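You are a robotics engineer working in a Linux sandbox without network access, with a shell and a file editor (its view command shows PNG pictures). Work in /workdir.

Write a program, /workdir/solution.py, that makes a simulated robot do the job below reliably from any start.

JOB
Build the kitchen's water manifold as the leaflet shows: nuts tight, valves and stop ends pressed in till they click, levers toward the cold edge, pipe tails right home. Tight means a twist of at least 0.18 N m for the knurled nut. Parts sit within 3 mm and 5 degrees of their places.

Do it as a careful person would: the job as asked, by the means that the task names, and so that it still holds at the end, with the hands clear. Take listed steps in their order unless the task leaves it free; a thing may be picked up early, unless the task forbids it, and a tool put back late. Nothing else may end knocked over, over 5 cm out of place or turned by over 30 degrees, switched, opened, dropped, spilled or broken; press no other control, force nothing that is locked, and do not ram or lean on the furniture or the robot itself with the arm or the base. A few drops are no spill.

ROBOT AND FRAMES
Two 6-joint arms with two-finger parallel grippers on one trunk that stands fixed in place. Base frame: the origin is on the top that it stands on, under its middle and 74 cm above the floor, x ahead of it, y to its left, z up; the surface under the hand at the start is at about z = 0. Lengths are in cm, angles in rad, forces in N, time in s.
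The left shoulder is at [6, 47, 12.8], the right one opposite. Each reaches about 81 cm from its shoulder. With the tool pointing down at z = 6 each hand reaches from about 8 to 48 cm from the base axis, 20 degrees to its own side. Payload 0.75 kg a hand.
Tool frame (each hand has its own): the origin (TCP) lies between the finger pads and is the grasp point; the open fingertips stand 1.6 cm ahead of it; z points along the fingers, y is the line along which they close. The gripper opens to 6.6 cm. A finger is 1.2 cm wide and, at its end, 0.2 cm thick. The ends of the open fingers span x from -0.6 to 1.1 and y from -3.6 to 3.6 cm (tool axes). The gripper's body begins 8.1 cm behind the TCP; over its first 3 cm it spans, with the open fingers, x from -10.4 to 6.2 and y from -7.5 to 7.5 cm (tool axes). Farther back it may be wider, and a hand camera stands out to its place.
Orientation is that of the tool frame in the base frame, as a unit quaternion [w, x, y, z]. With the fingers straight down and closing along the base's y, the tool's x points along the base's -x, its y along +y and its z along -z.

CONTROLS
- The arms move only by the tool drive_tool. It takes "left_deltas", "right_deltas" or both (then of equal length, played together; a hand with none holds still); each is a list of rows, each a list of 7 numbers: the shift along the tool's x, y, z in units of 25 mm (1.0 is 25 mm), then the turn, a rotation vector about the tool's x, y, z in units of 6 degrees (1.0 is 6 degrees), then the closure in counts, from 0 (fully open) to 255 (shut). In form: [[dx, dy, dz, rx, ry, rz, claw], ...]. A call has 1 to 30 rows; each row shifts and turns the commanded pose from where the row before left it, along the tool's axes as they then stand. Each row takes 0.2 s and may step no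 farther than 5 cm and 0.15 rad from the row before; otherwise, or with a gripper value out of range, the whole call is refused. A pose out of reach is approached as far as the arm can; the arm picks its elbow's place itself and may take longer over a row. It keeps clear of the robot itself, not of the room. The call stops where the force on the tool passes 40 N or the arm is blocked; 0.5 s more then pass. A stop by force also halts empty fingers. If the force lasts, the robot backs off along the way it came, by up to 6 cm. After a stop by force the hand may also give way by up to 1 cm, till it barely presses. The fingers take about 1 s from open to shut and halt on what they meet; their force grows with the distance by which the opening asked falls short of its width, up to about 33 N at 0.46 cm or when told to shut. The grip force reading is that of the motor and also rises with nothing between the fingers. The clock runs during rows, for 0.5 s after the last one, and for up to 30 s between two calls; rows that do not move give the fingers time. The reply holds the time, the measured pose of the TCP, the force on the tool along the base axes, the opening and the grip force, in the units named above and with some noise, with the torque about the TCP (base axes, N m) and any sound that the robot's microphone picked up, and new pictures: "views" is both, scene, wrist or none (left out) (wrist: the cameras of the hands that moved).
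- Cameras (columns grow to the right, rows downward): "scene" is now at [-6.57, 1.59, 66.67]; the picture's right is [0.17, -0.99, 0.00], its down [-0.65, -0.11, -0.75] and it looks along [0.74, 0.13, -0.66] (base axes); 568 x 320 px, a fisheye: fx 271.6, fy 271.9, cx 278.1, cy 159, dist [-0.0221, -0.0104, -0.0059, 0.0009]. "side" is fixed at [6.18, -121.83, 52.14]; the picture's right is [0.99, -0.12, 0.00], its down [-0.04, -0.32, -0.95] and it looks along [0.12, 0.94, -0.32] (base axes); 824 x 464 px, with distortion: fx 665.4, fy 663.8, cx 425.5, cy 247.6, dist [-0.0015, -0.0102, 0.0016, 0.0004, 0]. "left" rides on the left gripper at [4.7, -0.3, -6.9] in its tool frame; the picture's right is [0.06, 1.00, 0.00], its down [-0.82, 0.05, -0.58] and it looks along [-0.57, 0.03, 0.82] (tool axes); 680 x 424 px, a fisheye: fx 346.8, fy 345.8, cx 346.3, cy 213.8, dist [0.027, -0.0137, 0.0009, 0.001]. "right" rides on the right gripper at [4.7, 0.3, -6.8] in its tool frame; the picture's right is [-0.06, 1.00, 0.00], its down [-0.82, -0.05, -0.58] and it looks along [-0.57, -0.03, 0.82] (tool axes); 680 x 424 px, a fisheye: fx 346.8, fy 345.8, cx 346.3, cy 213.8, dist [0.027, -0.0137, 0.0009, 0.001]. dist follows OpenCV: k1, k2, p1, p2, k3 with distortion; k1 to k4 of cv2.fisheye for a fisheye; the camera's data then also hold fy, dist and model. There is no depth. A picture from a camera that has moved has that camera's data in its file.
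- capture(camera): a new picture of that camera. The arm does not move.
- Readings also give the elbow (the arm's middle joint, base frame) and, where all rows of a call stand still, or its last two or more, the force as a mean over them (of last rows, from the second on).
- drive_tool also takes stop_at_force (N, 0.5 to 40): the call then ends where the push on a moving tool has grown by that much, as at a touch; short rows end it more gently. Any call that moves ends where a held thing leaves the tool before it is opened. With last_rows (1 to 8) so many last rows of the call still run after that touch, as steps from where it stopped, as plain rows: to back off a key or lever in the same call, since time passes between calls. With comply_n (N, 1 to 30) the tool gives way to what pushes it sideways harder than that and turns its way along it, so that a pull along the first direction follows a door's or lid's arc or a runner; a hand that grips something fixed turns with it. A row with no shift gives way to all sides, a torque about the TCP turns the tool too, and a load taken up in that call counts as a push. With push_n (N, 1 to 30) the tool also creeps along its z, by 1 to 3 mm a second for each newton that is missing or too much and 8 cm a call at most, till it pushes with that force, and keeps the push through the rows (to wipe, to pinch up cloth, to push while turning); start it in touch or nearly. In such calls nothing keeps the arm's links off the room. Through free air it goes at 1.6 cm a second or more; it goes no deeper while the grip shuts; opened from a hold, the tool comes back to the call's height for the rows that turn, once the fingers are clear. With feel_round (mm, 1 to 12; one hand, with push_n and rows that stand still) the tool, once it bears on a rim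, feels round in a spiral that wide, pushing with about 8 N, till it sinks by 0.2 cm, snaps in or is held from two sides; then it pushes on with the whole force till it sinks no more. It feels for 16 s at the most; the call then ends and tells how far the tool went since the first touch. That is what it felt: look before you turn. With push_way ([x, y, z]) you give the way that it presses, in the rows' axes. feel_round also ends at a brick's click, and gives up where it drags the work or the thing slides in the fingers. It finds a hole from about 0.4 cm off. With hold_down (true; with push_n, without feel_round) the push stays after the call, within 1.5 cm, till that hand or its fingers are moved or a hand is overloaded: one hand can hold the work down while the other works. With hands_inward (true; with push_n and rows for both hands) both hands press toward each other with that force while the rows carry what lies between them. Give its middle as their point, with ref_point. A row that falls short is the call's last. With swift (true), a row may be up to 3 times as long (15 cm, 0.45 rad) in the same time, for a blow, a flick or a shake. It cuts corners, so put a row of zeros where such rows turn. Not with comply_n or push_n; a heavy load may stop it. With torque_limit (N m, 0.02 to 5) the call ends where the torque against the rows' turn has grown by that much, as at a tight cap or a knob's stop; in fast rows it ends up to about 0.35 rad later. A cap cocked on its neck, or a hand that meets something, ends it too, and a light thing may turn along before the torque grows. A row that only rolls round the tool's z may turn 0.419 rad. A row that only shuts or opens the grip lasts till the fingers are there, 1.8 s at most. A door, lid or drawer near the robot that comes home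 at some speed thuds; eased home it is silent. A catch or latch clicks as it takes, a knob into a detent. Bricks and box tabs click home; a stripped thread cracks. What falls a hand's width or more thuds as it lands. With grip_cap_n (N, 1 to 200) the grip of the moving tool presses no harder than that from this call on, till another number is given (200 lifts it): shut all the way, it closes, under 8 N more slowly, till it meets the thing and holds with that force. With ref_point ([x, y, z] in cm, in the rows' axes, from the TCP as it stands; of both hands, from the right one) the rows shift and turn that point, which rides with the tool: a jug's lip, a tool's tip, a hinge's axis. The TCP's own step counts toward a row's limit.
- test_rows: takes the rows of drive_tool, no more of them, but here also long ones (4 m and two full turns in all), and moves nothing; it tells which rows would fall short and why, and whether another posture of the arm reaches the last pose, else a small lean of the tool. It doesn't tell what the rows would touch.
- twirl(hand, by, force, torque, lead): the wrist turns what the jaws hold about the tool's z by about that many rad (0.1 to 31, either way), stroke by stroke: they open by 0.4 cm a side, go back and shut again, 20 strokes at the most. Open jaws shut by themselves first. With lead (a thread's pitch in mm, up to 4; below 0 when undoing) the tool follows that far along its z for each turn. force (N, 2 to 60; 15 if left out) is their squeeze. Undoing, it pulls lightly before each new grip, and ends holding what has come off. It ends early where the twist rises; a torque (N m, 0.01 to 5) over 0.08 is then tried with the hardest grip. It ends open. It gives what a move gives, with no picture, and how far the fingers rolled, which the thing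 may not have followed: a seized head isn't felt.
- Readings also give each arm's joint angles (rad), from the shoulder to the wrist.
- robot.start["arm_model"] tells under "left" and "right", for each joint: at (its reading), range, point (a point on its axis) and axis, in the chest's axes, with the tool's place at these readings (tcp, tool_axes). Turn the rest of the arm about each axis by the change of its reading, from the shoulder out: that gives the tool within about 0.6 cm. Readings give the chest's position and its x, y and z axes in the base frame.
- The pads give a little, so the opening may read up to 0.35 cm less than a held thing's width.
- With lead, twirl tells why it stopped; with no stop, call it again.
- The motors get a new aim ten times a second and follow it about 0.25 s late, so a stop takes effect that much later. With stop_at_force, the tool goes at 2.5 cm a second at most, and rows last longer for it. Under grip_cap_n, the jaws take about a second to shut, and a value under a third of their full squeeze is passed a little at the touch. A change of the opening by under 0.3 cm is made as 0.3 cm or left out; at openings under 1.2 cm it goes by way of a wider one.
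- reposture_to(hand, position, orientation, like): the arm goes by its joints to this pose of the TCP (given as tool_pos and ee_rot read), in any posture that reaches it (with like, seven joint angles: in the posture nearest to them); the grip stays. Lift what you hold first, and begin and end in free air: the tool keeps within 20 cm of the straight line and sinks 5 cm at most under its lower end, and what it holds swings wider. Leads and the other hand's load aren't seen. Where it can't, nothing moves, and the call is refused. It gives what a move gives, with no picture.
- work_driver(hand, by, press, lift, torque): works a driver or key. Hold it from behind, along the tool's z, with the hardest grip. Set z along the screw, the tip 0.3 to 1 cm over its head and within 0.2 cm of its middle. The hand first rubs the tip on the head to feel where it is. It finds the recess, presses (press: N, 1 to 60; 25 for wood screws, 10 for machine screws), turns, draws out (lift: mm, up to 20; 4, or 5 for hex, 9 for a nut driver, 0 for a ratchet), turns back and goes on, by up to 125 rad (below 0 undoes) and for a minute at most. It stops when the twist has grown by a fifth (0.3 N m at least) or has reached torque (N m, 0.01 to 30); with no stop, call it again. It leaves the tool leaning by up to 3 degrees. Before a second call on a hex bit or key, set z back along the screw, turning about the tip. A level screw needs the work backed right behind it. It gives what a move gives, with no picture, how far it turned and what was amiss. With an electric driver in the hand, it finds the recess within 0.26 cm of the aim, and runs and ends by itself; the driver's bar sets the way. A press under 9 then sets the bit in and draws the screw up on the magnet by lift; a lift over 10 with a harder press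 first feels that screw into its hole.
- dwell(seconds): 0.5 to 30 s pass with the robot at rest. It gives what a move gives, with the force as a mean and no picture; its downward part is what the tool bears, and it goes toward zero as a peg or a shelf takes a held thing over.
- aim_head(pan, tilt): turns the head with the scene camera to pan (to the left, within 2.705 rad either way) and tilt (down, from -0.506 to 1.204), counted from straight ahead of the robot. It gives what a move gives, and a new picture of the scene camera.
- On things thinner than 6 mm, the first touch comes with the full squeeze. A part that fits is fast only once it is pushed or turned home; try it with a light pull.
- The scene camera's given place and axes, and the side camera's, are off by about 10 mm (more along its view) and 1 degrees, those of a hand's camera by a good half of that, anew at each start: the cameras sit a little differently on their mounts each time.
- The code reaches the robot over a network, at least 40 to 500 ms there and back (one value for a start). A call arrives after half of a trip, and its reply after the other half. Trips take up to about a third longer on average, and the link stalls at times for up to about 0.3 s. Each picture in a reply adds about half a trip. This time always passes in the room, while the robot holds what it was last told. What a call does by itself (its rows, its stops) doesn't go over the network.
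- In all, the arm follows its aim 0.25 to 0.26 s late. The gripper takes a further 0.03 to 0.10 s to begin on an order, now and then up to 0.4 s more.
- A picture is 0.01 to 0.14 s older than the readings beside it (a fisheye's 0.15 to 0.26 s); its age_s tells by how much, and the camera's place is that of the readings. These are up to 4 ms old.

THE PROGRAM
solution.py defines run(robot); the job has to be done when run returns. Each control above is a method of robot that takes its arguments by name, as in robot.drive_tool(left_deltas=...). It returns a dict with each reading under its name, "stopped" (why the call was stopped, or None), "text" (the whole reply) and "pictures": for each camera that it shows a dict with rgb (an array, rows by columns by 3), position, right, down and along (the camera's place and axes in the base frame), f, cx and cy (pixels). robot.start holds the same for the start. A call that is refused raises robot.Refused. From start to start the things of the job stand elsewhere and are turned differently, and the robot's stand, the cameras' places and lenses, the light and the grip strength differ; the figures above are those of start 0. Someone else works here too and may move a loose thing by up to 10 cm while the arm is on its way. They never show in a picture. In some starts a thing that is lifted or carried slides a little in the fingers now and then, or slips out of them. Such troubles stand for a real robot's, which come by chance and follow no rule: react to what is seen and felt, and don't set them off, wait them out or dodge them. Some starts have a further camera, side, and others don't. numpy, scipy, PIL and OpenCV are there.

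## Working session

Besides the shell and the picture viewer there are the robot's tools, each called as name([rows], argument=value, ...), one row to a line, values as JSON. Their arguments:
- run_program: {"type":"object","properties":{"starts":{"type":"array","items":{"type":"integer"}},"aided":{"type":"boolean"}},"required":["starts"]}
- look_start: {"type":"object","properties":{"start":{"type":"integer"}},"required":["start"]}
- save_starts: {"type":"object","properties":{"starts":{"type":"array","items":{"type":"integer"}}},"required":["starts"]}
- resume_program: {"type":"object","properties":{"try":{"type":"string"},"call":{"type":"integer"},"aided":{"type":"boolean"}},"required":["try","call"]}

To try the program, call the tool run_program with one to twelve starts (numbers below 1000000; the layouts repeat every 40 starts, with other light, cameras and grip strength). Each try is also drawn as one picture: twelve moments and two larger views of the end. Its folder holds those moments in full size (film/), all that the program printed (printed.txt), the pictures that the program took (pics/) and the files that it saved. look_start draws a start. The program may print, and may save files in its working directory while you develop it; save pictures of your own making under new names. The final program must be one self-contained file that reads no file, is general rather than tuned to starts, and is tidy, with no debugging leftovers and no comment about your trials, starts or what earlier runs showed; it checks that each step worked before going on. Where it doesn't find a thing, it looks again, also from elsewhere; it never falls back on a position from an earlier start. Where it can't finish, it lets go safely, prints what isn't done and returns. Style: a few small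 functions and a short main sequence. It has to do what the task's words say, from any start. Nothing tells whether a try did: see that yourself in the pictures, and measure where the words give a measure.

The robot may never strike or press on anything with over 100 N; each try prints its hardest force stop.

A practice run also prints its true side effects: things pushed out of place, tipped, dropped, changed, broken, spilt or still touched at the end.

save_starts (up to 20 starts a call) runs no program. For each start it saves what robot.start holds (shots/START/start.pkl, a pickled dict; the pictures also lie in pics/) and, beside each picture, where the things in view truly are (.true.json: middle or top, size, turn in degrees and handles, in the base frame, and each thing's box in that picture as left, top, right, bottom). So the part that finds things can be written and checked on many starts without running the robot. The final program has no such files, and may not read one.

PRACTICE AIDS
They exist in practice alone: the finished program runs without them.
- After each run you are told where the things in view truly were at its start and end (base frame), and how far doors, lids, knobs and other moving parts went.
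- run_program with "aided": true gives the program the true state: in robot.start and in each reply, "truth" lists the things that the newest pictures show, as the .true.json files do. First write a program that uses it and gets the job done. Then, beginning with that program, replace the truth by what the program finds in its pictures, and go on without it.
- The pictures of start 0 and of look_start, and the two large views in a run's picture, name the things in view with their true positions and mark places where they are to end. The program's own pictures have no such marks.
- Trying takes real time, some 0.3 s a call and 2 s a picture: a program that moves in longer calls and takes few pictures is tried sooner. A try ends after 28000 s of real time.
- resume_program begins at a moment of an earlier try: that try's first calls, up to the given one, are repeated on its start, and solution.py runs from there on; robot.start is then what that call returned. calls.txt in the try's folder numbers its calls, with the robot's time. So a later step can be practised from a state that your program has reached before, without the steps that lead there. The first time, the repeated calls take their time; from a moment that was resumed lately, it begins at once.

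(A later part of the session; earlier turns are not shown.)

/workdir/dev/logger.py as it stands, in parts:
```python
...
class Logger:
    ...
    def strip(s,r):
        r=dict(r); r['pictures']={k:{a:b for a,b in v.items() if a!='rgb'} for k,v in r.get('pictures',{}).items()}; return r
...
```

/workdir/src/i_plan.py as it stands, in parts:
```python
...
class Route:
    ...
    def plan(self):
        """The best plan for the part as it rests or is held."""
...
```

```bash
cd /workdir; cat src/i_plan.py src/j_moves.py
```

```text
# ---------------------------------------------------------------- planning

REGRIP = 2.0
HUBS = np.array([shift(x, 0, 22) @ turn(*spin) for x in (22, 32) for spin in Rotation.random(150, 1).as_rotvec()])


def other(bench, arm):
    return bench.arms[arm is bench.arms[0]]


class Route:
    """Prices the ways of a part to one of its targets: straight, by way of a stand on which it is gripped anew,
    and by way of the other hand."""

    def __init__(self, bench, part, targets):
        self.bench, self.part, self.kind, self.targets = bench, part, KINDS[part.name], targets
        self.relief = Relief(bench.obstacles(part))
        self.stands = bench.stands(self.kind, self.relief)

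    def effort(self, arm, poses, holds, in_air=False):
        """How awkward it is for the hand to have the part at each pose with each hold; infinite where it cannot."""
        tools = poses[:, None] @ holds["pose"]
        lean = np.arccos(np.clip(-tools[..., 2, 2], -1, 1))
        if in_air:
            room = np.minimum(arm.room(tools, self.part), arm.room(tools @ shift(z=-8), self.part))
            able, costs = (room > 0.1) & (arm.sign * tools[..., 1, 2] < -0.3), 0.2 * lean
        else:
            room = np.minimum(arm.room(tools, self.part), arm.room(shift(z=2.5) @ tools, self.part))
            able, costs = (room > 0) & (lean < 0.8), lean + 3 * lean ** 2
        costs += 2 * np.maximum(0, 0.35 - room) + 0.02 * abs(arm.joints_for(tools)[..., 5]) + holds["price"]
        costs += 0.5 * max(0, self.bench.failures - 1) * np.random.random(costs.shape)
        for width in set(holds["width"]):
            some = able & (holds["width"] == width)
            costs[some] += self.relief.crowding(tools[some], hand_points(width + SPARE))
        return np.where(able, costs, np.inf)

    @cached_property
    def stand_costs(self):
        costs = np.full(len(self.stands), np.inf)
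        for arm in self.bench.arms:
            onward = self.effort(arm, self.targets, self.kind.holds).min(0)
            able = np.isfinite(onward)
            costs = np.minimum(costs, (self.effort(arm, self.stands, self.kind.holds[able]) + onward[able]).min(1, initial=np.inf))
        return costs + REGRIP

    def set_down(self, arm, holds, by_stand):
        """For each hold the least cost to the end, and the place where the hand then sets the part down."""
        places, costs = self.targets, self.effort(arm, self.targets, holds)
        if by_stand:
            useful = np.argsort(self.stand_costs)[:150]
            places = np.concatenate([places, self.stands[useful]])
            costs = np.vstack([costs, self.effort(arm, self.stands[useful], holds) + self.stand_costs[useful, None]])
        return costs.min(0), places[costs.argmin(0)]

    @cache
    def takings(self, taker):
        onward = self.set_down(taker, self.kind.holds, True)[0]
        holds = self.kind.holds[np.isfinite(onward)]
        return holds, self.effort(taker, HUBS, holds, True) + onward[np.isfinite(onward)]

    def pass_on(self, arm, hold):
        """The least cost to the end by way of the other hand, with the hub where they meet and that hand's hold."""
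        holds, costs = self.takings(other(self.bench, arm))
        costs = costs + self.effort(arm, HUBS, hold[None], True) + REGRIP
        giver = Thing("hand", fingers(hold["width"] + SPARE) + HAND_BODY, hold["pose"])
        for k in np.flatnonzero(np.isfinite(costs).any(0)):
            free = giver.distance(apply(holds[k]["pose"], hand_points(holds[k]["width"] + SPARE))).min()
            costs[:, k] += np.inf if free < 0.15 else max(0, 1 - free)
        if not np.isfinite(costs).any():
            return np.inf, None, None
        hub, k = np.unravel_index(costs.argmin(), costs.shape)
        return costs[hub, k], HUBS[hub], holds[k]

    def cheapest(self, offers):
        """Of the offers, each an arm with holds and their costs so far, the best: its cost, arm and hold,
        where to bring the part, and the other hand's hold if that is to take it there."""
        best = (np.inf,)
        for regrips in 0, 1:
            for arm, holds, costs in offers:
                if len(holds) and best[0] > regrips * REGRIP + costs.min():
                    onward, places = self.set_down(arm, holds, regrips > 0)
                    k = (costs + onward).argmin()
                    best = min(best, (costs[k] + onward[k], arm, holds[k], places[k], None), key=lambda plan: plan[0])
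        for arm, holds, costs in offers:
            for k in np.argsort(costs)[:12]:
                if best[0] > 2 * REGRIP + costs[k]:
                    onward, hub, taken = self.pass_on(arm, holds[k])
                    best = min(best, (costs[k] + onward, arm, holds[k], hub, taken), key=lambda plan: plan[0])
        return best

    def plan(self):
        """The best plan for the part as it rests or is held."""
        offers = [(arm, np.array([(arm.hold, arm.width, 0)], HOLD), np.zeros(1))
                  for arm in self.bench.arms if arm.held is self.part]
        for arm in [] if offers else self.bench.arms:
            costs = self.effort(arm, self.part.pose[None], self.kind.holds)[0]
            offers.append((arm, self.kind.holds[np.isfinite(costs)], costs[np.isfinite(costs)]))
        return self.cheapest(offers)


# ---------------------------------------------------------------- moves

SLIPS = [shift(x, 0, z) @ turn(y=angle * DEG) for x, z in ((0, 0), (0.7, 0), (-0.7, 0), (0, 0.7), (0, -0.7))
         for angle in range(-48, 49, 12)]
TRIES = [(0, 0), (0, 0), (0.14, 0), (-0.14, 0), (0, 0.14), (0, -0.14)]


def bulk(arm):
    """Points of the hand and of what it holds, in the tool's frame."""
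    points = hand_points(round(arm.opening * 2) / 2)
    return np.vstack([points, apply(inv(arm.hold), KINDS[arm.held.name].points)]) if arm.held else points


def travel(bench, arm, goal, **options):
    """Goes to the goal, or as little above it as need be, by a short way that keeps clear of everything."""
    def lifted(pose, height, hub=None):
        x, y, z = pose[:3, 3]
        return arm.within_reach(shift(*np.subtract(hub or (x, y), (x, y)), max(0, height - z)) @ pose)

    def price(path):
        poses = np.array([arm.pose_at(q) for q in path])
        headroom = relief.headroom(points @ poses[:, :3, :3].swapaxes(1, 2) + poses[:, None, :3, 3], 1.8).min(1)
        return len(path) + 10 * np.maximum(0, 1.5 - headroom).sum() + 500 * max(0, -0.05 - arm.room(poses).min())

    relief, points, start = Relief(bench.obstacles(arm.held)), bulk(arm), arm.pose_at(arm.aim)
    goal = arm.within_reach(goal)
    goal = lifted(goal, goal[2, 3] + min(6, 0.7 - relief.headroom(apply(goal, points), 0.6).min()))
    arm.align()
    arm.trim = np.zeros(6)
    paths = [arm.path([lifted(start, height), *(lifted(end, height, hub) for end in (start, goal) if hub),
                       lifted(goal, height), goal])
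             for hub in (None, (30, 18 * arm.sign)) for height in (0, 12, 15, 18, 21, 24, 28)]
    note("  travel", arm.side, goal[:3, 3], np.argmin([price(p) for p in paths]), min(map(price, paths)))
    arm.follow(min(paths, key=price), **options)


def look(bench, arm, goal):
    travel(bench, arm, goal, rest=2, views="wrist")
    return View(arm)


def check_hold(bench, arm, view):
    """Learns from the view how the held part sits in the fingers, in which it may have slid or swung.
    Returns whether it has done so."""
    pad, part = arm.pose @ shift(*PAD), arm.held
    seen = best_fit(part, view, bench.things(part), (0.01, 0.04, 0.02, 0.3, 0.05, 0.3), pad, SLIPS, 0.33 if part.name == "nut" else 0.55)
    slip = gap(pad, seen.pose @ inv(part.pose) @ pad)
    note("  held", seen.support, seen.seen, slip / U)
    part.pose, arm.hold = seen.pose, inv(seen.pose) @ arm.pose
    return norm(slip[:3]) > 5 * DEG or norm(slip[3:]) > 0.6


def survey(bench):
    """Looks over the whole bench, after repeated mishaps from other places than before."""
    views = []
    for arm in bench.arms:
        arm.grip(FULL_OPENING)
        for lookout in LOOKOUTS[arm.side]:
            spots = lookout + np.random.uniform(-1, 1, (20, 3)) * (7, 7, 50) * (bench.failures > 1)
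            goals = [arm.within_reach(facing(np.array([x, y, 0]), azimuth * DEG, 0.1, 34)) for x, y, azimuth in spots]
            views.append(look(bench, arm, max(goals, key=lambda goal: min(arm.room(goal), 0.15))))
        travel(bench, arm, arm.home)
    bench.recognise(views)


def way_up(tool):
    """The steepest way along the pads."""
    return unit(UP - tool[2, 1] * tool[:3, 1])


def aloof(tool):
    """A pose that is clear of a part between the fingers, and has it in view."""
    return shift(*2.5 * way_up(tool)) @ tool @ shift(z=-6.5)


def grasp(arm, part, hold, way):
    """Comes to the part against the way and grips it."""
    tool, width = part.pose @ hold["pose"], hold["width"]
    arm.grip(width + SPARE)
    arm.settle(shift(*2.5 * way) @ tool, way, 0.12)
    arm.move(tool, pace=0.5)
    short = way @ (arm.pose - tool)[:3, 3]
    if short > 0.12:
        arm.move(shift(*-short * way) @ tool)
    miss = gap(tool, arm.pose)
    arm.grip(0)
    note("  gripped", arm.opening, miss / U, gap(tool, arm.pose) / U)
    if abs(arm.opening + 0.1 - width) > 0.4:
        arm.grip(max(width, arm.opening) + SPARE)
        raise Mishap(f"the fingers missed the {part.name}")
    arm.held, arm.hold, arm.width = part, hold["pose"] @ step(miss * (0, 1, 0, 1, 0, 1)), width


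def release(arm, way):
    arm.bear(0)
    arm.held = None
    arm.grip(arm.width + SPARE)
    arm.move(shift(*way) @ arm.pose_at(arm.aim), pace=1.0)


def take_turn(bench, arm):
    """Sends the other arm home."""
    idle = other(bench, arm)
    if not idle.at_home():
        travel(bench, idle, idle.home)


def pick(bench, arm, part, hold):
    take_turn(bench, arm)
    arm.grip(hold["width"] + 2.5)
    view, frame = look(bench, arm, aloof(part.pose @ hold["pose"])), shift(*middle(part))
    shifts = [shift(*x * part.pose[:3, 0]) for x in np.arange(-part.high[0], part.high[0] + 0.1, 1.2)]
    seen = best_fit(part, view, bench.things(part), (0.03, 0.03, 0.2, 0.6, 0.6, 0.12), frame, shifts, 0.85)
    note("  spot", part.name, seen.support, seen.seen, gap(frame, seen.pose @ inv(part.pose) @ frame) / U)
    if seen.support < 0.42 or norm(middle(seen) - middle(part)) > 1.5:
        raise Mishap(f"the {part.name} is not where it was")
    part.pose = seen.pose
    grasp(arm, part, hold, way_up(part.pose @ hold["pose"]))
    if not bench.seat_of(part):
        arm.move(shift(z=2.5) @ part.pose @ arm.hold, pace=0.6)


def hand_over(bench, giver, hub, hold):
    part, taker = giver.held, other(bench, giver)
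    take_turn(bench, giver)
    if check_hold(bench, giver, look(bench, giver, hub @ giver.hold)):
        return
    taker.grip(hold["width"] + 2.5)
    travel(bench, taker, part.pose @ hold["pose"] @ shift(z=-12))
    taker.move(part.pose @ hold["pose"] @ shift(z=-6), rest=2, views="wrist")
    seen = fit(part, [View(taker)], [Thing("fingers", fingers(giver.opening), giver.pose)], [0.03] * 3 + [0.5] * 3, 1.0)
    note("  offered", seen.support, seen.seen, gap(part.pose, seen.pose) / U)
    part.pose = seen.pose
    grasp(taker, part, hold, -(part.pose @ hold["pose"])[:3, 2])
    release(giver, -9 * giver.pose[:3, 2])
    travel(bench, giver, giver.home)


def sink(arm, goal, force):
    """Lets the hand down toward the goal, pressing harder step by step, till it stops or is pushed aside.
    Returns its height above the goal."""
    aim, height = np.inf, arm.pose[2, 3] - goal[2, 3]
    while height > -0.8:
        aim = min(aim, height - 0.55)
        arm.move(shift(z=aim) @ goal, pace=0.2)
        before, height = height, arm.pose[2, 3] - goal[2, 3]
        note("  lower", arm.press, gap(goal @ inv(arm.hold), arm.held.pose) / U if arm.held else gap(goal, arm.pose) / U, np.array(arm.reply[arm.side + "_force"]), "snap" * arm.clicked)
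        stalled = before - height < 0.12
        if stalled and arm.press >= force or norm((arm.pose - goal)[:2, 3]) > 0.4:
            break
        arm.press += 4 * stalled
    return height


def take_aim(bench, arm, place, site):
    """Checks the hold and the site in the newest picture; returns where the place truly is."""
    view = View(arm)
    if check_hold(bench, arm, view):
        raise Mishap(f"the {arm.held.name} has slid in the fingers")
    return bench.locate(site, view) @ place if site else place


def enter(bench, arm, place, site, force, short):
    """Brings the held part down to its place in the site, the things that are to take it, till it is at most
    this much short of it. It aims anew whenever it lands on a rim. Returns the true place."""
    entry = max(0, -Relief(bench.obstacles(arm.held)).headroom(apply(place, KINDS[arm.held.name].points), 0.45).min())
    look(bench, arm, shift(z=entry + 1) @ place @ arm.hold @ shift(-1.5, 0, -3.5))
    place = take_aim(bench, arm, place, site)
    arm.move(shift(z=entry + 2.7) @ place @ arm.hold, pace=1.5)
    for offset in TRIES:
        arm.move(shift(z=entry + 0.8) @ place @ arm.hold, pace=0.6, rest=1, views="wrist")
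        place = take_aim(bench, arm, place, site)
        goal = shift(*offset) @ place @ arm.hold
        arm.settle(shift(z=entry + 0.7) @ goal, UP, 0.08, inv(arm.hold)[:3, 3])
        if -0.8 < sink(arm, goal, force) < short:
            return shift(*offset) @ place
        arm.bear(0)
        arm.move(shift(z=max(1.5, goal[2, 3] + entry + 0.8 - arm.pose[2, 3])) @ arm.pose, pace=0.6)
    raise Mishap(f"the {arm.held.name} does not go in")


def set_aside(bench, arm, place):
    part = arm.held
    place = enter(bench, arm, place, [bench.rack] if part.name in PEG_FEET else [], 4, 0.7)
    release(arm, 2.5 * way_up(arm.pose))
    part.pose = place
    arm.move(arm.pose_at(arm.aim) @ shift(z=-5))


def lay_down(bench, arm):
    """Lets go of the held part just above a bare spot of the bench."""
    tool = hand_pose((0, 0, 0), 0)
    tool[2, 3] = 0.3 - apply(tool, bulk(arm))[:, 2].min()
    goals = bench.bare_spots(apply(tool, bulk(arm)), Relief(bench.obstacles(arm.held))) @ tool
    if len(goals):
        goal = goals[arm.room(goals).argmax()]
        travel(bench, arm, shift(z=3) @ goal)
        arm.move(goal, pace=0.5)
    release(arm, 6 * UP)


def carry(bench, part, targets):
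    """Gets the part into a hand that can bring it to one of the targets; returns that arm and target."""
    for _ in range(6):
        cost, *plan = Route(bench, part, targets).plan()
        if cost == np.inf:
            break
        arm, hold, place, taken = plan
        note("plan", part.name, cost, arm.side, "lean", np.arccos(-(place @ hold["pose"])[2, 2]) / DEG, place[:3, 3], taken is not None)
        if arm.held is not part:
            pick(bench, arm, part, hold)
        if taken is not None:
            hand_over(bench, arm, place, taken)
        elif norm(place[:3, 3] - targets[0, :3, 3]) > 0.1:
            set_aside(bench, arm, place)
        else:
            return arm, place
    raise Mishap(f"the {part.name} is out of reach")
```

```bash
cd /workdir; cat src/k_job.py src/z_main.py dev/full.py dev/logger.py dev/build.sh dev/sub.py dev/n.sh; ls runs | tail -20; nproc
```

```text
# ---------------------------------------------------------------- the job

PATIENCE, PUSH_FITS, NUT_POST = 9, 4, 2.3


def clicked(bench):
    return any(arm.clicked for arm in bench.arms)


def targets(bench, seat, part):
    """The poses in which the part fits the seat. A nut may start with a slight lean."""
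    pose, leans = bench.seat_pose(seat), [np.eye(4)]
    for arm in bench.arms if seat.name == "nut" else []:
        axis = np.cross(unit((inv(pose) @ shift(*arm.shoulder))[:3, 3] * (1, 1, 0)), -UP)
        leans += [turn(*axis * angle * DEG) for angle in (2, 4, 6)]
    poses = np.concatenate([pose @ lean @ KINDS[seat.name].symmetry for lean in leans])
    return poses[[np.argmin([norm(gap(pose, part.pose)) for pose in poses])]] if bench.seat_of(part) else poses


def choose(bench):
    """The next seat and its part: one that has entered its seat, one that is in hand, or the easiest to bring."""
    parts, costs = [arm.held for arm in bench.arms if arm.held] or bench.loose, {}
    for part in filter(bench.seat_of, parts):
        return bench.seat_of(part), part
    for seat in bench.due_seats():
        if min(costs.values(), default=np.inf) > 2 * REGRIP:
            costs |= {(seat, part): Route(bench, part, targets(bench, seat, part)).plan()[0]
                      for part in parts if part.name == seat.name}
    if min(costs.values(), default=np.inf) == np.inf:
        raise Mishap(f"no {bench.due_seats()[0].name} is to be had")
    return min(costs, key=costs.get)


def free_rolls(bench, arm, tool):
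    """The ends of the longest roll that the hand can make about its axis without coming near anything."""
    relief, now = Relief(bench.obstacles(arm.held)), arm.wound(arm.joints_for(tool))
    rolls = np.linspace(-2.8, 2.8, 29)
    free = [relief.headroom(apply(tool @ turn(z=roll - now), skin(HAND_BODY, 2.5)), 1.5).min() > 0.5 for roll in rolls]
    first, last = max(np.flatnonzero(np.diff(np.r_[0, free, 0])).reshape(-1, 2), key=np.ptp)
    return rolls[first], rolls[last - 1]


def proves_tight(arm):
    """Turns on by tiny steps, and tells whether the twist stays well above what is asked."""
    twists = [0, 0]
    while len(twists) < 18 and min(twists[-2:]) < 0.34:
        arm.nudge(0.025)
        twists.append(arm.twist)
    note("  twists", np.array(twists), arm.opening)
    return np.minimum(twists[1:], twists[:-1]).max() > 0.26


def screw_on(bench, arm, seat, place):
    """Sets the held nut on its stud and turns it, stroke by stroke, till it is tight."""
    def post(angle):
        tool = place @ hand_pose((0, 0, NUT_POST), 0)
        return tool @ turn(z=angle - arm.wound(arm.joints_for(tool))) @ shift(-0.1)

    first, last = free_rolls(bench, arm, place @ arm.hold)
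    if not bench.seat_of(arm.held):
        place = place @ turn(z=arm.wound(arm.joints_for(place @ arm.hold)) - first)
        place = enter(bench, arm, place, bench.assembly(), seat.force, seat.short)
    for _ in range(int(80 / (last - first)) + 3):
        stopped = arm.wind(last, torque_limit=0.12)
        note("  stroke", gap(post(last), arm.pose) / U, arm.twist, arm.opening, stopped)
        if (stopped or arm.twist > 0.17) and proves_tight(arm):
            return
        arm.bear(0)
        arm.grip(arm.width + SPARE)
        if norm((arm.pose - post(arm.wound(arm.joints)))[:3, 3]) > 0.2:
            arm.settle(post(arm.wound(arm.joints)), UP, 0.12)
            arm.bear(0)
        arm.wind(first)
        note("  back", gap(post(first), arm.pose) / U)
        arm.grip(0)
        arm.move(shift(z=-0.25) @ arm.pose)
    raise Mishap("the nut does not get tight")


def put_in(bench, arm, seat, place):
    """Lets the held part down into its seat, or sets it right if it has entered that already."""
    if bench.seat_of(arm.held):
        sink(arm, place @ arm.hold, seat.force)
    else:
        enter(bench, arm, place, bench.assembly(), seat.force, seat.short)


def press_home(bench, arm, seat, part):
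    """Presses on the part's rim with both fingertips, harder step by step, till it clicks or the push is full."""
    tool, top = arm.pose_at(arm.aim), apply(bench.seat_pose(seat), (0, 0, part.high[2]))
    tip = np.array([0.4 - np.clip(6 * tool[2, 0], -0.45, 0.45), 0, 1.6])
    goal = shift(*(top - apply(tool, tip))) @ tool
    arm.grip(1.2 if seat.name == "pipe" else 1.7)
    arm.settle(shift(z=apply(part.pose, (0, 0, part.high[2]))[2] - top[2] + 0.8) @ goal, UP, 0.12, tip)
    sink(arm, goal, 0)
    with suppress(Mishap):
        while not arm.clicked and arm.force < 35 and arm.press < 44 and arm.pose[2, 3] > goal[2, 3] - 0.8:
            arm.bear(max(16, arm.press + 4))
            note("  poke", arm.press, (arm.pose - goal)[:3, 3], np.array(arm.reply[arm.side + "_force"]), arm.clicked)
    arm.bear(0)
    arm.move(shift(z=1.2) @ goal, pace=0.6)
    arm.grip(part.high[0] * 2 + SPARE)
    part.pose = bench.seat_pose(seat)


def inspect(bench, arm, seat, part):
    """Draws the hand back and looks at the part in its seat. Tells whether it sits exactly in its place."""
    arm.move(arm.pose_at(arm.aim) @ shift(z=-6.5), rest=2, views="wrist")
    view, place = View(arm), bench.seat_pose(seat)
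    part.pose = shift(z=np.clip(part.pose[2, 3] - place[2, 3], 0, 1)) @ place
    bench.locate([*bench.assembly(), part], view)
    seen = fit(part, [view], bench.things(part), (0.02, 0.02, 0.2, 0.5, 0.5, 0.3))
    miss = gap(bench.seat_pose(seat), seen.pose)
    note("RESULT", *seat[1:4], seen.support, seen.seen, miss / U)
    if seen.support < 0.35 or not bench.seat_of(seen):
        raise Mishap(f"the {part.name} is not in its seat")
    part.pose = seen.pose
    return abs(miss[5]) < 0.5 and (abs(miss[2]) < 3.5 * DEG or len(KINDS[part.name].symmetry) > 2)


def install(bench):
    seat, part = choose(bench)
    arm, place = carry(bench, part, targets(bench, seat, part))
    (screw_on if seat.name == "nut" else put_in)(bench, arm, seat, place)
    release(arm, 2.5 * way_up(arm.pose))
    home = inspect(bench, arm, seat, part)
    if seat.step >= PUSH_FITS and not clicked(bench):
        press_home(bench, arm, seat, part)
        home = inspect(bench, arm, seat, part) and (clicked(bench) or seat.name == "pipe")
    if not home:
        raise Mishap(f"the {part.name} is not home")
    bench.loose.remove(part)
    bench.fitted[seat] = part
    for arm in bench.arms:
        arm.clicked = False


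def clear_hands(bench, keep):
    """Draws the hands back from the work. A part that is not in a seat is kept in hand, or else laid down."""
    for arm in sorted(bench.arms, key=lambda arm: bool(arm.held)):
        if arm.held and not bench.seat_of(arm.held):
            arm.bear(0)
            arm.move(shift(z=3) @ arm.pose, pace=1.0)
            if keep:
                continue
            lay_down(bench, arm)
        elif not arm.at_home():
            arm.width = max(arm.opening, arm.width * bool(arm.held))
            release(arm, -9 * arm.pose[:3, 2])
        travel(bench, arm, arm.home)


def work(bench):
    """Gets ready, as far as that is needed at first or after a mishap, and fits the next part."""
    if bench.failures:
        clear_hands(bench, keep=bench.failures % 4)
    if not bench.plate:
        bench.plate = calibrate(bench.arms)
        calibrated(bench)
    if not bench.rack or bench.failures and not any(arm.held for arm in bench.arms):
        survey(bench)
        checkpoint(bench)
    install(bench)


def build(bench):
    refused = bench.arms[0].robot.Refused
    while len(bench.fitted) < len(SEATS) and bench.failures < PATIENCE:
        try:
            work(bench)
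            bench.failures = 0
        except (Mishap, refused) as mishap:
            print("Trying again:", str(mishap)[:60])
            note("MISHAP", mishap)
            bench.failures += 1
        checkpoint(bench)
    with suppress(Mishap, refused):
        clear_hands(bench, keep=False)
    left = [seat.name for seat in SEATS if seat not in bench.fitted]
    print("Not fitted: " + ", ".join(left) if left else "The manifold is built.")


def run(robot):
    build(Bench([Arm(robot, "left"), Arm(robot, "right")]))
def main(robot):
    build(Bench([Arm(robot, "left"), Arm(robot, "right")]))

import pickle, sys, time, traceback
np.set_printoptions(precision=2, suppress=True, linewidth=200)
class Logger:
    def __init__(s,robot):
        s._r=robot; s.start=robot.start; s.Refused=robot.Refused; s.log=[('start',{},s.strip(robot.start))]; s.truth=robot.start.get('truth'); s.n=0
    def strip(s,r):
        r=dict(r); r['pictures']={k:{a:b for a,b in v.items() if a!='rgb'} for k,v in r.get('pictures',{}).items()}; return r
    def __getattr__(s,n):
        def f(**kw):
            r=getattr(s._r,n)(**kw); s.log.append((n,kw,s.strip(r))); s.truth=r.get('truth',s.truth); s.n+=1; return r
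        return f
    def save(s): pickle.dump(s.log,open('log.pkl','wb'))
LOG=[]
def run(robot):
    robot=Logger(robot); LOG.append(robot)
    try: main(robot)
    except Exception: note('CRASH',traceback.format_exc()); print(traceback.format_exc()[-500:])
    finally: robot.save(); print('calls',robot.n,'cpu %.0f'%time.process_time())
def note(*a):
    with open('notes.txt','a') as f: print(LOG[0].n+LOG[0].n0,*[round(float(x),2) if isinstance(x,(float,np.floating)) else x for x in a],file=f)
def checkpoint(B):
    if not B.rack: return
    r=B.arms[0].robot; T=lambda t:(t.name,t.pose)
    pickle.dump(dict(arms=[{k:getattr(a,k) for k in ('offsets','mount','trim','claw','command','aim','lead','known','hold','width')}|{'held':B.loose.index(a.held) if a.held else None} for a in B.arms],plate=B.plate.pose,rack=B.rack.pose,behind=B.fixtures[1].pose,loose=[T(t) for t in B.loose],fitted={SEATS.index(s):T(t) for s,t in B.fitted.items()}),open('ck%d.pkl'%(r.n+r.n0),'wb'))
    note('checkpoint',len(B.fitted),'t=%.0f'%B.arms[0].robot.log[-1][2]['time'],'cpu=%.0f'%time.process_time()); r.save()
Logger.n0=0
def restore(robot,f):
    d=pickle.load(open('/workdir/runs/'+f,'rb')); arms=[Arm(robot,'left'),Arm(robot,'right')]; robot.n0=int(f.split('ck')[-1][:-4])
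    B=Bench(arms); B.plate=Thing('plate',plate(),d['plate']); B.rack=Thing('rack',rack(),d['rack']); B.fixtures.append(Thing('behind',TRAY_AND_LEAFLET,d['behind']))
    B.loose=[Thing(n,KINDS[n].solids,p) for n,p in d['loose']]; B.fitted={SEATS[k]:Thing(n,KINDS[n].solids,p) for k,(n,p) in d['fitted'].items()}
    for a,s in zip(arms,d['arms']): a.__dict__.update(s); a.held=None if s['held'] is None else B.loose[s['held']]
    pickle.dump({a.side:(a.offsets,a.mount) for a in arms}|{'plate':B.plate.pose},open('cal.pkl','wb'))
    return B
def calibrated(B):
    pickle.dump({a.side:(a.offsets,a.mount) for a in B.arms}|{'plate':B.plate.pose},open('cal.pkl','wb')); note('calibrated')
U=np.array([DEG]*3+[1]*3)
#!/bin/bash
# usage: build.sh [experiment.py]
cd /workdir
if [ -n "$1" ]; then cat src/[a-x]_*.py dev/logger.py "$@" > solution.py; else cat src/*.py > solution.py; fi
import glob
def sub(a,b,n=1):
    fs=[f for f in glob.glob('/workdir/src/*.py') if a in open(f).read()]
    assert len(fs)==1,(fs,a)
    s=open(fs[0]).read(); assert n==0 or s.count(a)==1,(s.count(a),a); open(fs[0],'w').write(s.replace(a,b))
def func(name,new):
    """replace a top-level function or a method by name (def line prefix)"""
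    import re
    hits=[]
    for f in glob.glob('/workdir/src/*.py'):
        s=open(f).read()
        for m in re.finditer(r'^( *)def %s\('%name,s,re.M): hits.append((f,s,m))
    assert len(hits)==1,(name,len(hits))
    f,s,m=hits[0]; ind=len(m.group(1))
    e=re.compile(r'\n+(?= {0,%d}[^ \n])|\n+\Z'%ind).search(s,m.end())
    open(f,'w').write(s[:m.start()]+new.strip('\n')+s[e.start():] if new.strip() else s[:m.start()]+s[e.end():])
#!/bin/bash
# n.sh RUN FIRST LAST [exclude-regex]
awk -v a=$2 -v b=$3 '$1>=a && $1<=b' /workdir/runs/$1/notes.txt | grep -v -E "cand|settle|travel| cal |${4:-zzzz}" | sed -E 's/ +/ /g; s/\[ /[/g' | cut -c1-${W:-150}
017_start0
017_start7
018_start6
019_start0
019_start6
020_start0
020_start6
021_start0
022_start6
023_start6
024_start0
024_start17
024_start29
024_start6
025_start6
026_start0
026_start17
026_start29
026_start6
026_start8
2
```

```bash
cd /workdir; grep -n -E "MISHAP|RESULT|checkpoint" runs/026_start29/notes.txt | sed -E 's/ +/ /g; s/\[ /[/g' | cut -d: -f2- | cut -c1-130 | head -120
```

```text
60 checkpoint 0 t=202 cpu=64
88 RESULT hot manifold 0 4.0 0.93 182 [-0.19 -0.03 0.06 -0.1 -0.02 -0.05]
88 checkpoint 1 t=281 cpu=66
117 RESULT cold manifold 0 -4.0 0.82 218 [-0.59 0. 0.14 0.02 -0.04 -0.03]
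117 checkpoint 2 t=340 cpu=72
130 MISHAP the clamp slipped out of the fingers
130 checkpoint 2 t=366 cpu=74
168 checkpoint 2 t=446 cpu=116
197 RESULT clamp -10.8 0 0.89 57 [0.01 -0.11 0.05 -0.09 0. -0.06]
197 checkpoint 3 t=524 cpu=118
197 MISHAP no clamp is to be had
197 checkpoint 3 t=524 cpu=118
234 checkpoint 3 t=603 cpu=153
234 MISHAP no clamp is to be had
234 checkpoint 3 t=603 cpu=153
269 checkpoint 3 t=711 cpu=184
269 MISHAP no clamp is to be had
269 checkpoint 3 t=711 cpu=184
304 checkpoint 3 t=824 cpu=222
304 MISHAP no clamp is to be had
304 checkpoint 3 t=824 cpu=222
338 checkpoint 3 t=936 cpu=253
349 MISHAP the fingers missed the clamp
349 checkpoint 3 t=987 cpu=255
387 checkpoint 3 t=1082 cpu=285
472 RESULT clamp 10.8 0 0.87 62 [0.02 -0.57 0.09 0.14 -0.03 -0.02]
472 checkpoint 4 t=1256 cpu=299
575 RESULT nut -10.8 0 0.75 48 [-0.1 0.05 -3.61 0. 0.03 0.19]
575 checkpoint 5 t=1511 cpu=303
700 RESULT nut 10.8 0 0.75 46 [-0.01 -0.17 -0.48 -0.17 -0.03 0.39]
700 checkpoint 6 t=1813 cpu=308
725 RESULT red valve -7.2 4.0 0.82 82 [0.68 1.04 -0.09 0.13 -0.19 1.12]
745 RESULT red valve -7.2 4.0 0.83 82 [1.05 0.33 -1.48 0.12 -0.3 0.64]
745 MISHAP the red valve is not home
745 checkpoint 6 t=1885 cpu=312
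782 checkpoint 6 t=1966 cpu=338
799 RESULT red valve -7.2 4.0 0.7 59 [-0.03 0.69 -1.05 0.02 -0.33 0.63]
817 RESULT red valve -7.2 4.0 0.72 45 [-0.23 0.48 -1.64 0.2 -0.28 0.39]
817 MISHAP the red valve is not home
817 checkpoint 6 t=2040 cpu=340
855 checkpoint 6 t=2133 cpu=367
871 RESULT red valve -7.2 4.0 0.88 73 [0.74 -1.14 -1.22 -0.17 0.03 0.61]
885 RESULT red valve -7.2 4.0 0.9 63 [-0.04 -1.07 -1.55 -0.07 -0.02 0.15]
885 checkpoint 7 t=2200 cpu=368
925 RESULT red valve -2.4 4.0 0.85 76 [-0.47 0.33 0.71 -0.01 -0.09 0.67]
942 RESULT red valve -2.4 4.0 0.73 54 [0.55 0.69 -1.44 0.02 -0.14 0.29]
942 MISHAP the red valve is not home
942 checkpoint 7 t=2283 cpu=372
979 checkpoint 7 t=2364 cpu=397
996 RESULT red valve -2.4 4.0 0.81 83 [0.36 -0.27 -4.82 -0.23 -0.1 0.71]
1009 RESULT red valve -2.4 4.0 0.74 64 [0.87 -0.52 -2.69 -0.3 -0.15 0.2 ]
1009 checkpoint 8 t=2434 cpu=399
1040 RESULT blue valve -7.2 -4.0 0.89 77 [-0.73 -0.38 -0.58 -0.09 0.04 0.46]
1053 RESULT blue valve -7.2 -4.0 0.83 78 [0.06 0.93 -1.96 -0.02 -0.03 0.18]
1053 checkpoint 9 t=2505 cpu=403
1063 MISHAP the red valve has slid in the fingers
1063 checkpoint 9 t=2526 cpu=403
1086 RESULT red valve 2.4 4.0 0.85 70 [-0.76 -0.04 -0.49 0.03 -0.16 0.74]
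1101 RESULT red valve 2.4 4.0 0.82 66 [-0.5 -0.05 -0.07 0.01 -0.08 0.11]
1101 checkpoint 10 t=2578 cpu=406
1127 RESULT blue valve -2.4 -4.0 0.83 70 [0.18 -0.16 -0.8 0. -0.03 0.58]
1142 RESULT blue valve -2.4 -4.0 0.75 66 [0.43 0.39 -1.9 0.04 -0.14 0.14]
1142 checkpoint 11 t=2638 cpu=409
1185 RESULT blue valve 2.4 -4.0 0.79 43 [0.29 0.22 1.01 -0.11 -0.03 0.6 ]
1201 RESULT blue valve 2.4 -4.0 0.85 42 [-0.08 -0.17 -0.16 -0.3 0.04 0.29]
1201 MISHAP the blue valve is not home
1201 checkpoint 11 t=2743 cpu=414
1238 checkpoint 11 t=2825 cpu=430
1254 RESULT blue valve 2.4 -4.0 0.8 71 [-0.47 0.51 -0.34 -0.1 -0.1 0.22]
1263 RESULT blue valve 2.4 -4.0 0.77 66 [-0.58 -0.02 1.02 -0.1 -0.03 0.04]
1263 checkpoint 12 t=2877 cpu=431
1293 RESULT stop end 7.2 4.0 0.88 37 [0.08 -0.02 -0.62 -0.05 0.03 -0.06]
1307 RESULT stop end 7.2 4.0 0.83 37 [0.33 -0.04 2.63 -0.07 0.03 -0.19]
1307 checkpoint 13 t=2948 cpu=435
1337 RESULT stop end 7.2 -4.0 0.86 37 [-0.03 0.19 0.24 -0.09 0.04 -0.12]
1337 checkpoint 14 t=2992 cpu=437
1401 MISHAP the pipe has slid in the fingers
1401 checkpoint 14 t=3099 cpu=447
1424 MISHAP the pipe has slid in the fingers
1424 checkpoint 14 t=3139 cpu=449
1467 RESULT pipe -2.4 4.0 0.86 60 [-0.26 -0.44 5.09 -0.11 0.08 0.22]
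1482 RESULT pipe -2.4 4.0 0.58 50 [0.33 -0.6 2.28 -0.12 -0.23 -0.15]
1482 checkpoint 15 t=3224 cpu=454
1513 RESULT pipe -7.2 4.0 0.87 56 [0.22 -0.43 6.77 -0.28 0.05 -0.17]
1523 RESULT pipe -7.2 4.0 0.82 44 [0.15 -0.4 7.27 -0.23 0.09 -0.05]
1523 checkpoint 16 t=3300 cpu=458
1548 RESULT pipe -7.2 -4.0 0.88 54 [0.02 -0.13 0.07 -0.05 -0.02 -0.05]
1560 RESULT pipe -7.2 -4.0 0.82 45 [0.12 -0.04 -1.2 0.02 -0.06 -0.07]
1560 checkpoint 17 t=3363 cpu=462
1591 RESULT pipe 2.4 4.0 0.81 49 [0.66 -0.16 -4.28 0.05 -0.13 0.02]
1609 RESULT pipe 2.4 4.0 0.84 39 [0.71 0.01 -5.11 0.01 -0.13 -0.1 ]
1609 checkpoint 18 t=3441 cpu=466
1636 RESULT pipe -2.4 -4.0 0.82 50 [0.05 0.07 8.89 -0.05 0.03 -0.02]
1652 RESULT pipe -2.4 -4.0 0.79 42 [0.36 -0.13 -1.91 -0.02 0.05 -0.05]
1652 checkpoint 19 t=3510 cpu=470
1683 RESULT pipe 2.4 -4.0 0.7 48 [-0.04 0.24 -0.49 -0.12 0.11 -0.06]
1703 RESULT pipe 2.4 -4.0 0.79 43 [0.01 0.09 5.31 -0.07 0.11 -0.16]
1703 checkpoint 20 t=3584 cpu=474
```

```bash
cd /workdir; W=120 dev/n.sh 026_start29 700 746; echo ...; W=120 dev/n.sh 026_start29 783 818;  echo ...; W=120 dev/n.sh 026_start29 856 886
```

```text
700 locate plate 0.71 244 [0.03 -0. -0.32 -0.01 0.06 0.05]
700 RESULT nut 10.8 0 0.75 46 [-0.01 -0.17 -0.48 -0.17 -0.03 0.39]
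700 checkpoint 6 t=1813 cpu=308
700 plan red valve 1.27 right lean 15.82 [36.17 6.17 4.27] False
703 spot red valve 0.88 97 [-0.26 -0.18 0.11 -0.06 -0.03 0.09]
708 gripped 2.5 [-0.02 0.01 -0.2 0.03 0. 0.09] [-0. 0.02 -0.16 0.06 0. 0.13]
711 held 0.8 172 [-0.05 -0.5 -0.68 -0. -0.05 0.05]
711 locate plate 0.75 254 [-0.03 0.08 0.48 0.02 -0.07 0.05]
713 held 0.84 173 [-0.23 -0.14 -1.04 0.02 0.01 0. ]
713 locate plate 0.63 320 [-0.1 0.09 -0.05 0.05 -0.06 0.03]
715 lower 0 [0.34 0.35 -0.04 -0.11 0.03 1.93] [11.5 20.6 3.4] 
716 lower 0 [0.14 0.18 -0.1 -0.07 0. 1.52] [12.4 21.3 3.1] 
717 lower 0 [0.26 0.21 -0.08 -0.07 0. 1.06] [12.2 21.2 3.1] 
718 lower 0 [0.58 0.31 -0.12 -0.09 0.05 0.97] [12.2 20.8 4.3] 
719 lower 4 [0.62 0.56 -0.11 -0.1 0.04 0.92] [8.1 14.6 2.1] 
720 lower 8 [0.37 0.62 -0.18 -0.06 0. 0.92] [9. 16.6 5.3] 
721 lower 12 [0.38 0.62 -0.18 -0.02 -0.03 0.89] [6.2 11. 5.8] 
725 locate plate 0.67 314 [0.07 0.03 0.07 -0.04 0. 0.03]
725 RESULT red valve -7.2 4.0 0.82 82 [0.68 1.04 -0.09 0.13 -0.19 1.12]
731 lower 0 [-0.3 0.23 0.05 -0.4 -0.11 -1.45] [10.9 20.2 4.3] 
732 lower 0 [-0.32 0.24 -0.03 -0.33 -0.11 -0.99] [11.6 21.9 5.4] 
733 lower 0 [-0.22 -0.21 -0.02 -0.34 -0.12 -0.94] [12.1 21.3 6.4] 
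734 poke 16 [-0.04 -0.32 0.76] [-4.4 -7.8 5.7] False
735 poke 20 [-0.13 -0.48 0.59] [1.5 2.6 12.1] False
736 poke 24 [-0.25 -0.63 0.57] [0.8 2.6 15.3] False
737 poke 28 [-0.27 -0.71 0.54] [0.1 0.5 16.4] False
738 poke 32 [-0.42 -1.18 0.42] [-4.4 -7.8 17.5] False
739 poke 36 [-0.23 -1.56 0.27] [9.8 14.8 28.5] False
740 STOP stopped in row 2 (right hand): the force on the tool passed its limit at 40 N (the readings are from after the 
745 locate plate 0.66 284 [0.09 -0.01 0.07 0.03 0.01 0. ]
745 RESULT red valve -7.2 4.0 0.83 82 [1.05 0.33 -1.48 0.12 -0.3 0.64]
745 MISHAP the red valve is not home
745 checkpoint 6 t=1885 cpu=312
...
785 spot red valve 0.67 52 [0.59 0.15 -4.42 -0.02 0.19 0.08]
791 gripped 2.54 [-0.44 -0.04 0.46 0.1 -0. 0.14] [-0.54 -0. 0.48 0.13 0.09 0.29]
792 lower 0 [0.4 -0.32 -0.39 -0. -0.18 0.42] [-2.4 1.1 11.8] 
793 lower 4 [0.19 -0.47 0.07 0.01 -0.15 0.35] [0.5 -1.4 14.7] 
794 lower 8 [0.18 -0.47 0.07 0.01 -0.15 0.3 ] [1.5 -3.5 18.9] 
795 lower 12 [0.23 -0.63 0.16 0.04 -0.13 0.23] [-2.3 0.8 20.8] 
799 locate plate 0.74 530 [0.11 -0.17 -0.15 -0.09 0.06 -0.15]
799 RESULT red valve -7.2 4.0 0.7 59 [-0.03 0.69 -1.05 0.02 -0.33 0.63]
802 lower 0 [-0.26 0.03 0.24 0.04 0.16 -0.67] [0.5 -1.4 3.3] 
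803 lower 0 [0.13 -0.68 0.29 -0.14 0.09 -0.48] [6.1 -9.5 15. ] 
804 lower 0 [0.15 -1.04 0.3 -0.15 0.09 -0.47] [7.7 -9.5 16. ] 
805 poke 16 [0.18 -0.02 0.44] [7.3 -10. 16.4] False
806 poke 20 [0.13 0.2 -0.1 ] [-6. 7.8 6.5] False
807 poke 24 [0.09 0.23 -0.14] [6.8 -9.5 21.7] False
808 poke 28 [0.04 0.24 -0.15] [7.6 -10.7 25.7] False
809 poke 32 [0.01 0.24 -0.18] [7.4 -10.1 27.6] False
810 poke 36 [-0.03 0.28 -0.19] [5.4 -8. 29.3] False
811 poke 40 [-0.07 0.28 -0.22] [1.2 -2.4 29.8] False
812 STOP stopped in row 2 (left hand): the force on the tool passed its limit at 40 N (the readings are from after the s
817 locate plate 0.73 517 [0.12 -0.08 0. 0.01 -0.02 0. ]
817 RESULT red valve -7.2 4.0 0.72 45 [-0.23 0.48 -1.64 0.2 -0.28 0.39]
817 MISHAP the red valve is not home
817 checkpoint 6 t=2040 cpu=340
...
858 spot red valve 0.91 71 [1.57 -0.34 2.48 0.03 0.15 0.08]
863 gripped 2.5 [0.12 0.1 -0.24 0.07 -0.08 -0.07] [0.02 0.05 -0.14 0.04 -0.03 -0.02]
864 lower 0 [0.1 -0.21 0.14 -0.09 0.04 0.53] [6.9 -9.2 6. ] 
865 lower 4 [0.28 -0.38 0.13 -0.09 0.06 0.52] [5.5 -9. 8.6] 
866 lower 8 [0.23 -0.64 0.12 -0.08 0.05 0.52] [3.3 -3.7 7.5] 
867 lower 12 [0.23 -0.64 0.12 -0.08 0.05 0.52] [-1.6 3.5 4.4] 
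871 locate plate 0.77 623 [-0.07 0.02 -0.12 0. 0.03 0.1 ]
871 RESULT red valve -7.2 4.0 0.88 73 [0.74 -1.14 -1.22 -0.17 0.03 0.61]
874 lower 0 [0.17 0.18 -0.41 0.02 0.01 -0.91] [2.1 -1.4 2.9] 
875 lower 0 [-0.13 0.01 -0.37 0. 0.09 -0.55] [4.5 -5.1 11. ] 
876 lower 0 [-0.33 -0.1 -0.36 -0.08 0.11 -0.47] [5.5 -9. 16.1] 
877 poke 16 [0.03 -0.11 0.47] [-2.6 2.1 10.3] False
878 poke 20 [0.05 -0.08 0.48] [-4.9 5.3 9.9] False
879 poke 24 [0.07 -0.06 0.46] [3.5 -5. 16.8] False
880 poke 28 [0.09 -0.05 0.38] [5.4 -8. 23.3] False
881 poke 32 [0.05 0.02 0.05] [1.1 -1.7 19.4] True
885 locate plate 0.78 617 [-0.09 -0.02 0.07 0.01 -0.01 -0.02]
885 RESULT red valve -7.2 4.0 0.9 63 [-0.04 -1.07 -1.55 -0.07 -0.02 0.15]
885 checkpoint 7 t=2200 cpu=368
885 plan red valve 0.48 right lean 7.84 [36.91 1.47 4.32] False
```

```bash
cd /workdir; cat dev/j.py; python3 dev/j.py 026_start29 left 728 744 | cut -c1-200
```

```text
import pickle,sys,numpy as np
np.set_printoptions(precision=2,suppress=True,linewidth=200)
run,side,a,b=sys.argv[1],sys.argv[2],int(sys.argv[3]),int(sys.argv[4])
L=pickle.load(open(f'/workdir/runs/{run}/log.pkl','rb'))
off=int(sys.argv[5]) if len(sys.argv)>5 else 0
for i in range(a,b+1):
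    n,kw,r=L[i-off]
    rows=kw.get(side+'_deltas')
    print(i,n[:5],len(rows) if rows else '-',rows[-1][-1] if rows else '', np.array(r[side+'_tool_pos']),np.delete(r[side+'_joint angles'],2),np.array(r[side+'_force']).round(0),np.array(r[side+'_wrist_torque']),r[side+'_opening'],(r['stopped'] or '')[:60])
728 drive -  [33.88 51.49 27.  ] [-0.19 -0.22  1.67  0.05  1.73 -0.21] [ 2. -0. -0.] [-0.01  0.01  0.  ] 3.39 
729 drive -  [33.88 51.49 27.  ] [-0.19 -0.22  1.67  0.05  1.73 -0.21] [0. 0. 0.] [-0.02 -0.02 -0.02] 3.39 
730 drive -  [33.88 51.49 27.  ] [-0.19 -0.22  1.67  0.05  1.73 -0.21] [-0. -0.  0.] [0.   0.02 0.02] 3.39 
731 drive -  [33.88 51.49 27.  ] [-0.19 -0.22  1.67  0.05  1.73 -0.21] [-1. -0. -0.] [ 0.    0.   -0.03] 3.39 
732 drive -  [33.88 51.49 27.  ] [-0.19 -0.22  1.67  0.05  1.73 -0.21] [-0. -0.  1.] [-0.02 -0.01  0.  ] 3.39 
733 drive -  [33.88 51.49 27.  ] [-0.19 -0.22  1.67  0.05  1.73 -0.21] [0. 0. 0.] [0.   0.   0.01] 3.39 
734 drive -  [33.88 51.49 27.  ] [-0.19 -0.22  1.67  0.05  1.73 -0.21] [ 0. -1.  0.] [-0.03  0.03  0.02] 3.39 
735 drive -  [33.88 51.49 27.  ] [-0.19 -0.22  1.67  0.05  1.73 -0.21] [ 1. -1.  0.] [0.   0.02 0.01] 3.39 
736 drive -  [33.88 51.49 27.  ] [-0.19 -0.22  1.67  0.05  1.73 -0.21] [0. 0. 0.] [ 0.01 -0.02  0.  ] 3.39 
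737 drive -  [33.88 51.49 27.  ] [-0.19 -0.22  1.67  0.05  1.73 -0.21] [-0.  0.  0.] [0.   0.02 0.  ] 3.39 
738 drive -  [33.88 51.49 27.  ] [-0.19 -0.22  1.67  0.05  1.73 -0.21] [ 0.  0. -0.] [-0.02 -0.01 -0.02] 3.39 
739 drive -  [33.88 51.49 27.  ] [-0.19 -0.22  1.67  0.05  1.73 -0.21] [ 1. -0. -0.] [0.01 0.01 0.02] 3.39 
740 drive -  [33.88 51.49 27.  ] [-0.19 -0.22  1.67  0.05  1.73 -0.21] [ 0.  1. -0.] [-0.04 -0.03  0.01] 3.39 stopped in row 2 (right hand): the force on the tool passed 
741 repos -  [33.88 51.49 27.  ] [-0.19 -0.22  1.67  0.05  1.73 -0.21] [-1. -0.  1.] [-0.03  0.02  0.01] 3.39 
742 drive -  [33.88 51.49 27.  ] [-0.19 -0.22  1.67  0.05  1.73 -0.21] [-1. -0.  0.] [0.05 0.02 0.03] 3.39 
743 drive -  [33.88 51.49 27.  ] [-0.19 -0.22  1.67  0.05  1.73 -0.21] [-0. -0. -1.] [ 0.04 -0.01 -0.02] 3.39 
744 drive -  [33.88 51.49 27.  ] [-0.19 -0.22  1.67  0.05  1.73 -0.21] [1. 1. 1.] [0. 0. 0.] 3.39 
```

```bash
cd /workdir; cat > dev/pokes.py <<'E'
import sys,re
for run in sys.argv[1:]:
    cur=[];plan=''
    for l in open(f'/workdir/runs/{run}/notes.txt'):
        l=re.sub(r' +',' ',l).replace('[ ','[')
        t=l.split()
        if t[1]=='plan': plan=' '.join(t[2:]).split('[')[0]
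        if t[1]=='poke': cur.append(l.strip())
        elif t[1]=='STOP' and cur: cur[-1]+=' STOP'
        elif cur and t[1]=='RESULT':
            a,b=cur[0],cur[-1]
            print(run[-2:],t[0],plan[:34].ljust(34),'| first',re.findall(r'\[.*?\]',a)[0],'last',' '.join(b.split()[2:]),'| z',l.split()[-1])
            cur=[]
E
python3 dev/pokes.py 026_start29 026_start6 | cut -c1-170
```

```text
29 745 red valve 1.27 right lean 15.82    | first [-0.04 -0.32 0.76] last 36 [-0.23 -1.56 0.27] [9.8 14.8 28.5] False STOP | z 0.64]
29 817 red valve 0.03 left lean 0.21      | first [0.18 -0.02 0.44] last 40 [-0.07 0.28 -0.22] [1.2 -2.4 29.8] False STOP | z 0.39]
29 885 red valve 0.28 left lean 0.14      | first [0.03 -0.11 0.47] last 32 [0.05 0.02 0.05] [1.1 -1.7 19.4] True | z 0.15]
29 942 red valve 0.48 right lean 7.84     | first [-0.02 -0.22 0.54] last 44 [-0.24 -0.54 0.46] [6.7 10.7 36.5] False | z 0.29]
29 1009 red valve 0.41 left lean 7.86      | first [0.09 -0.09 0.47] last 28 [-0.32 0.22 0.07] [9.6 -14.3 28.1] True | z ]
29 1053 blue valve 0.46 right lean 8.24    | first [0.14 0.07 0.46] last 28 [-0.07 -0.4 0.1 ] [-0.9 1.9 18.2] True | z 0.18]
29 1101 red valve 0.44 right lean 4.16     | first [0.09 0.07 0.62] last 32 [0.1 0.07 0.11] [9.6 12.4 27.2] True | z 0.11]
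29 1142 blue valve 0.07 right lean 0.25    | first [0.06 -0.12 0.56] last 36 [-0.08 -0.32 0.15] [4.9 11.3 24.6] True | z 0.14]
29 1201 blue valve 0.59 left lean 7.75     | first [-0.21 0.14 0.62] last 36 [-0.07 0.49 0.41] [7.5 -14.8 31. ] False | z 0.29]
29 1307 stop end 0.03 right lean 0.42      | first [0.08 -0. 0.13] last 32 [0.03 -0.02 0.03] [8.4 9.3 24.6] True | z -0.19]
29 1482 pipe 0.39 right lean 12.7          | first [-0.05 -0.07 0.24] last 32 [-0.79 -0.68 0.21] [8.7 15.6 30.7] False | z -0.15]
29 1560 pipe 0.49 right lean 9.04          | first [-0.1 -0.03 0.06] last 28 [-0.33 -0.37 0.03] [7.4 17.2 30. ] False | z -0.07]
29 1609 pipe 0.28 right lean 0.39          | first [-0.14 -0.11 -0.02] last 32 [-0.4 -0.18 -0.05] [10.3 13.1 30.7] False STOP | z ]
29 1652 pipe 0.08 right lean 0.22          | first [-0.08 0.02 0.04] last 36 [-0.34 -0.15 0.03] [4.1 9.9 31.9] False STOP | z -0.05]
29 1703 pipe 0.09 right lean 0.5           | first [0.03 0.13 0.05] last 40 [-0.07 -0.14 -0. ] [4.6 8.9 33.5] False STOP | z -0.16]
t6 473 red valve 1.95 right lean 24.36    | first [-0.09 -0.18 0.67] last 32 [-0.36 -0.84 0.58] [5. 12.2 24.2] False STOP | z 0.55]
t6 541 red valve 0.07 left lean 0.34      | first [0.05 0.01 0.43] last 32 [-0.07 0.2 -0.05] [3.5 -4.9 23.2] True | z 0.13]
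t6 652 red valve 1.68 right lean 16.01    | first [0.34 -0.24 0.48] last 28 [0.24 -0.64 0.39] [7.6 21.9 25.8] False STOP | z 0.63]
t6 722 red valve 0.74 left lean 0.72      | first [0.11 -0.12 0.31] last 32 [-0.15 0.11 -0.14] [2.9 -7.3 19.8] True | z 0.12]
t6 838 blue valve 0.47 right lean 8.4     | first [-0.01 -0.13 0.63] last 24 [-0.22 -0.4 0.31] [7.8 15.8 22.7] True | z 0.33]
t6 884 blue valve 0.14 right lean 0.64    | first [0.07 -0.07 0.66] last 44 [0.24 -0.28 0.58] [0. 3.3 32.8] False | z 0.67]
t6 952 blue valve 0.26 left lean 1.04     | first [0.17 -0.09 0.34] last 32 [0.08 -0.04 -0.07] [1.8 -1.9 21. ] True | z 0.13]
t6 1016 blue valve 0.05 left lean 0.57     | first [0.08 -0.02 0.56] last 32 [0.02 0.15 0.19] [1.7 -0.9 15.6] True | z 0.46]
```

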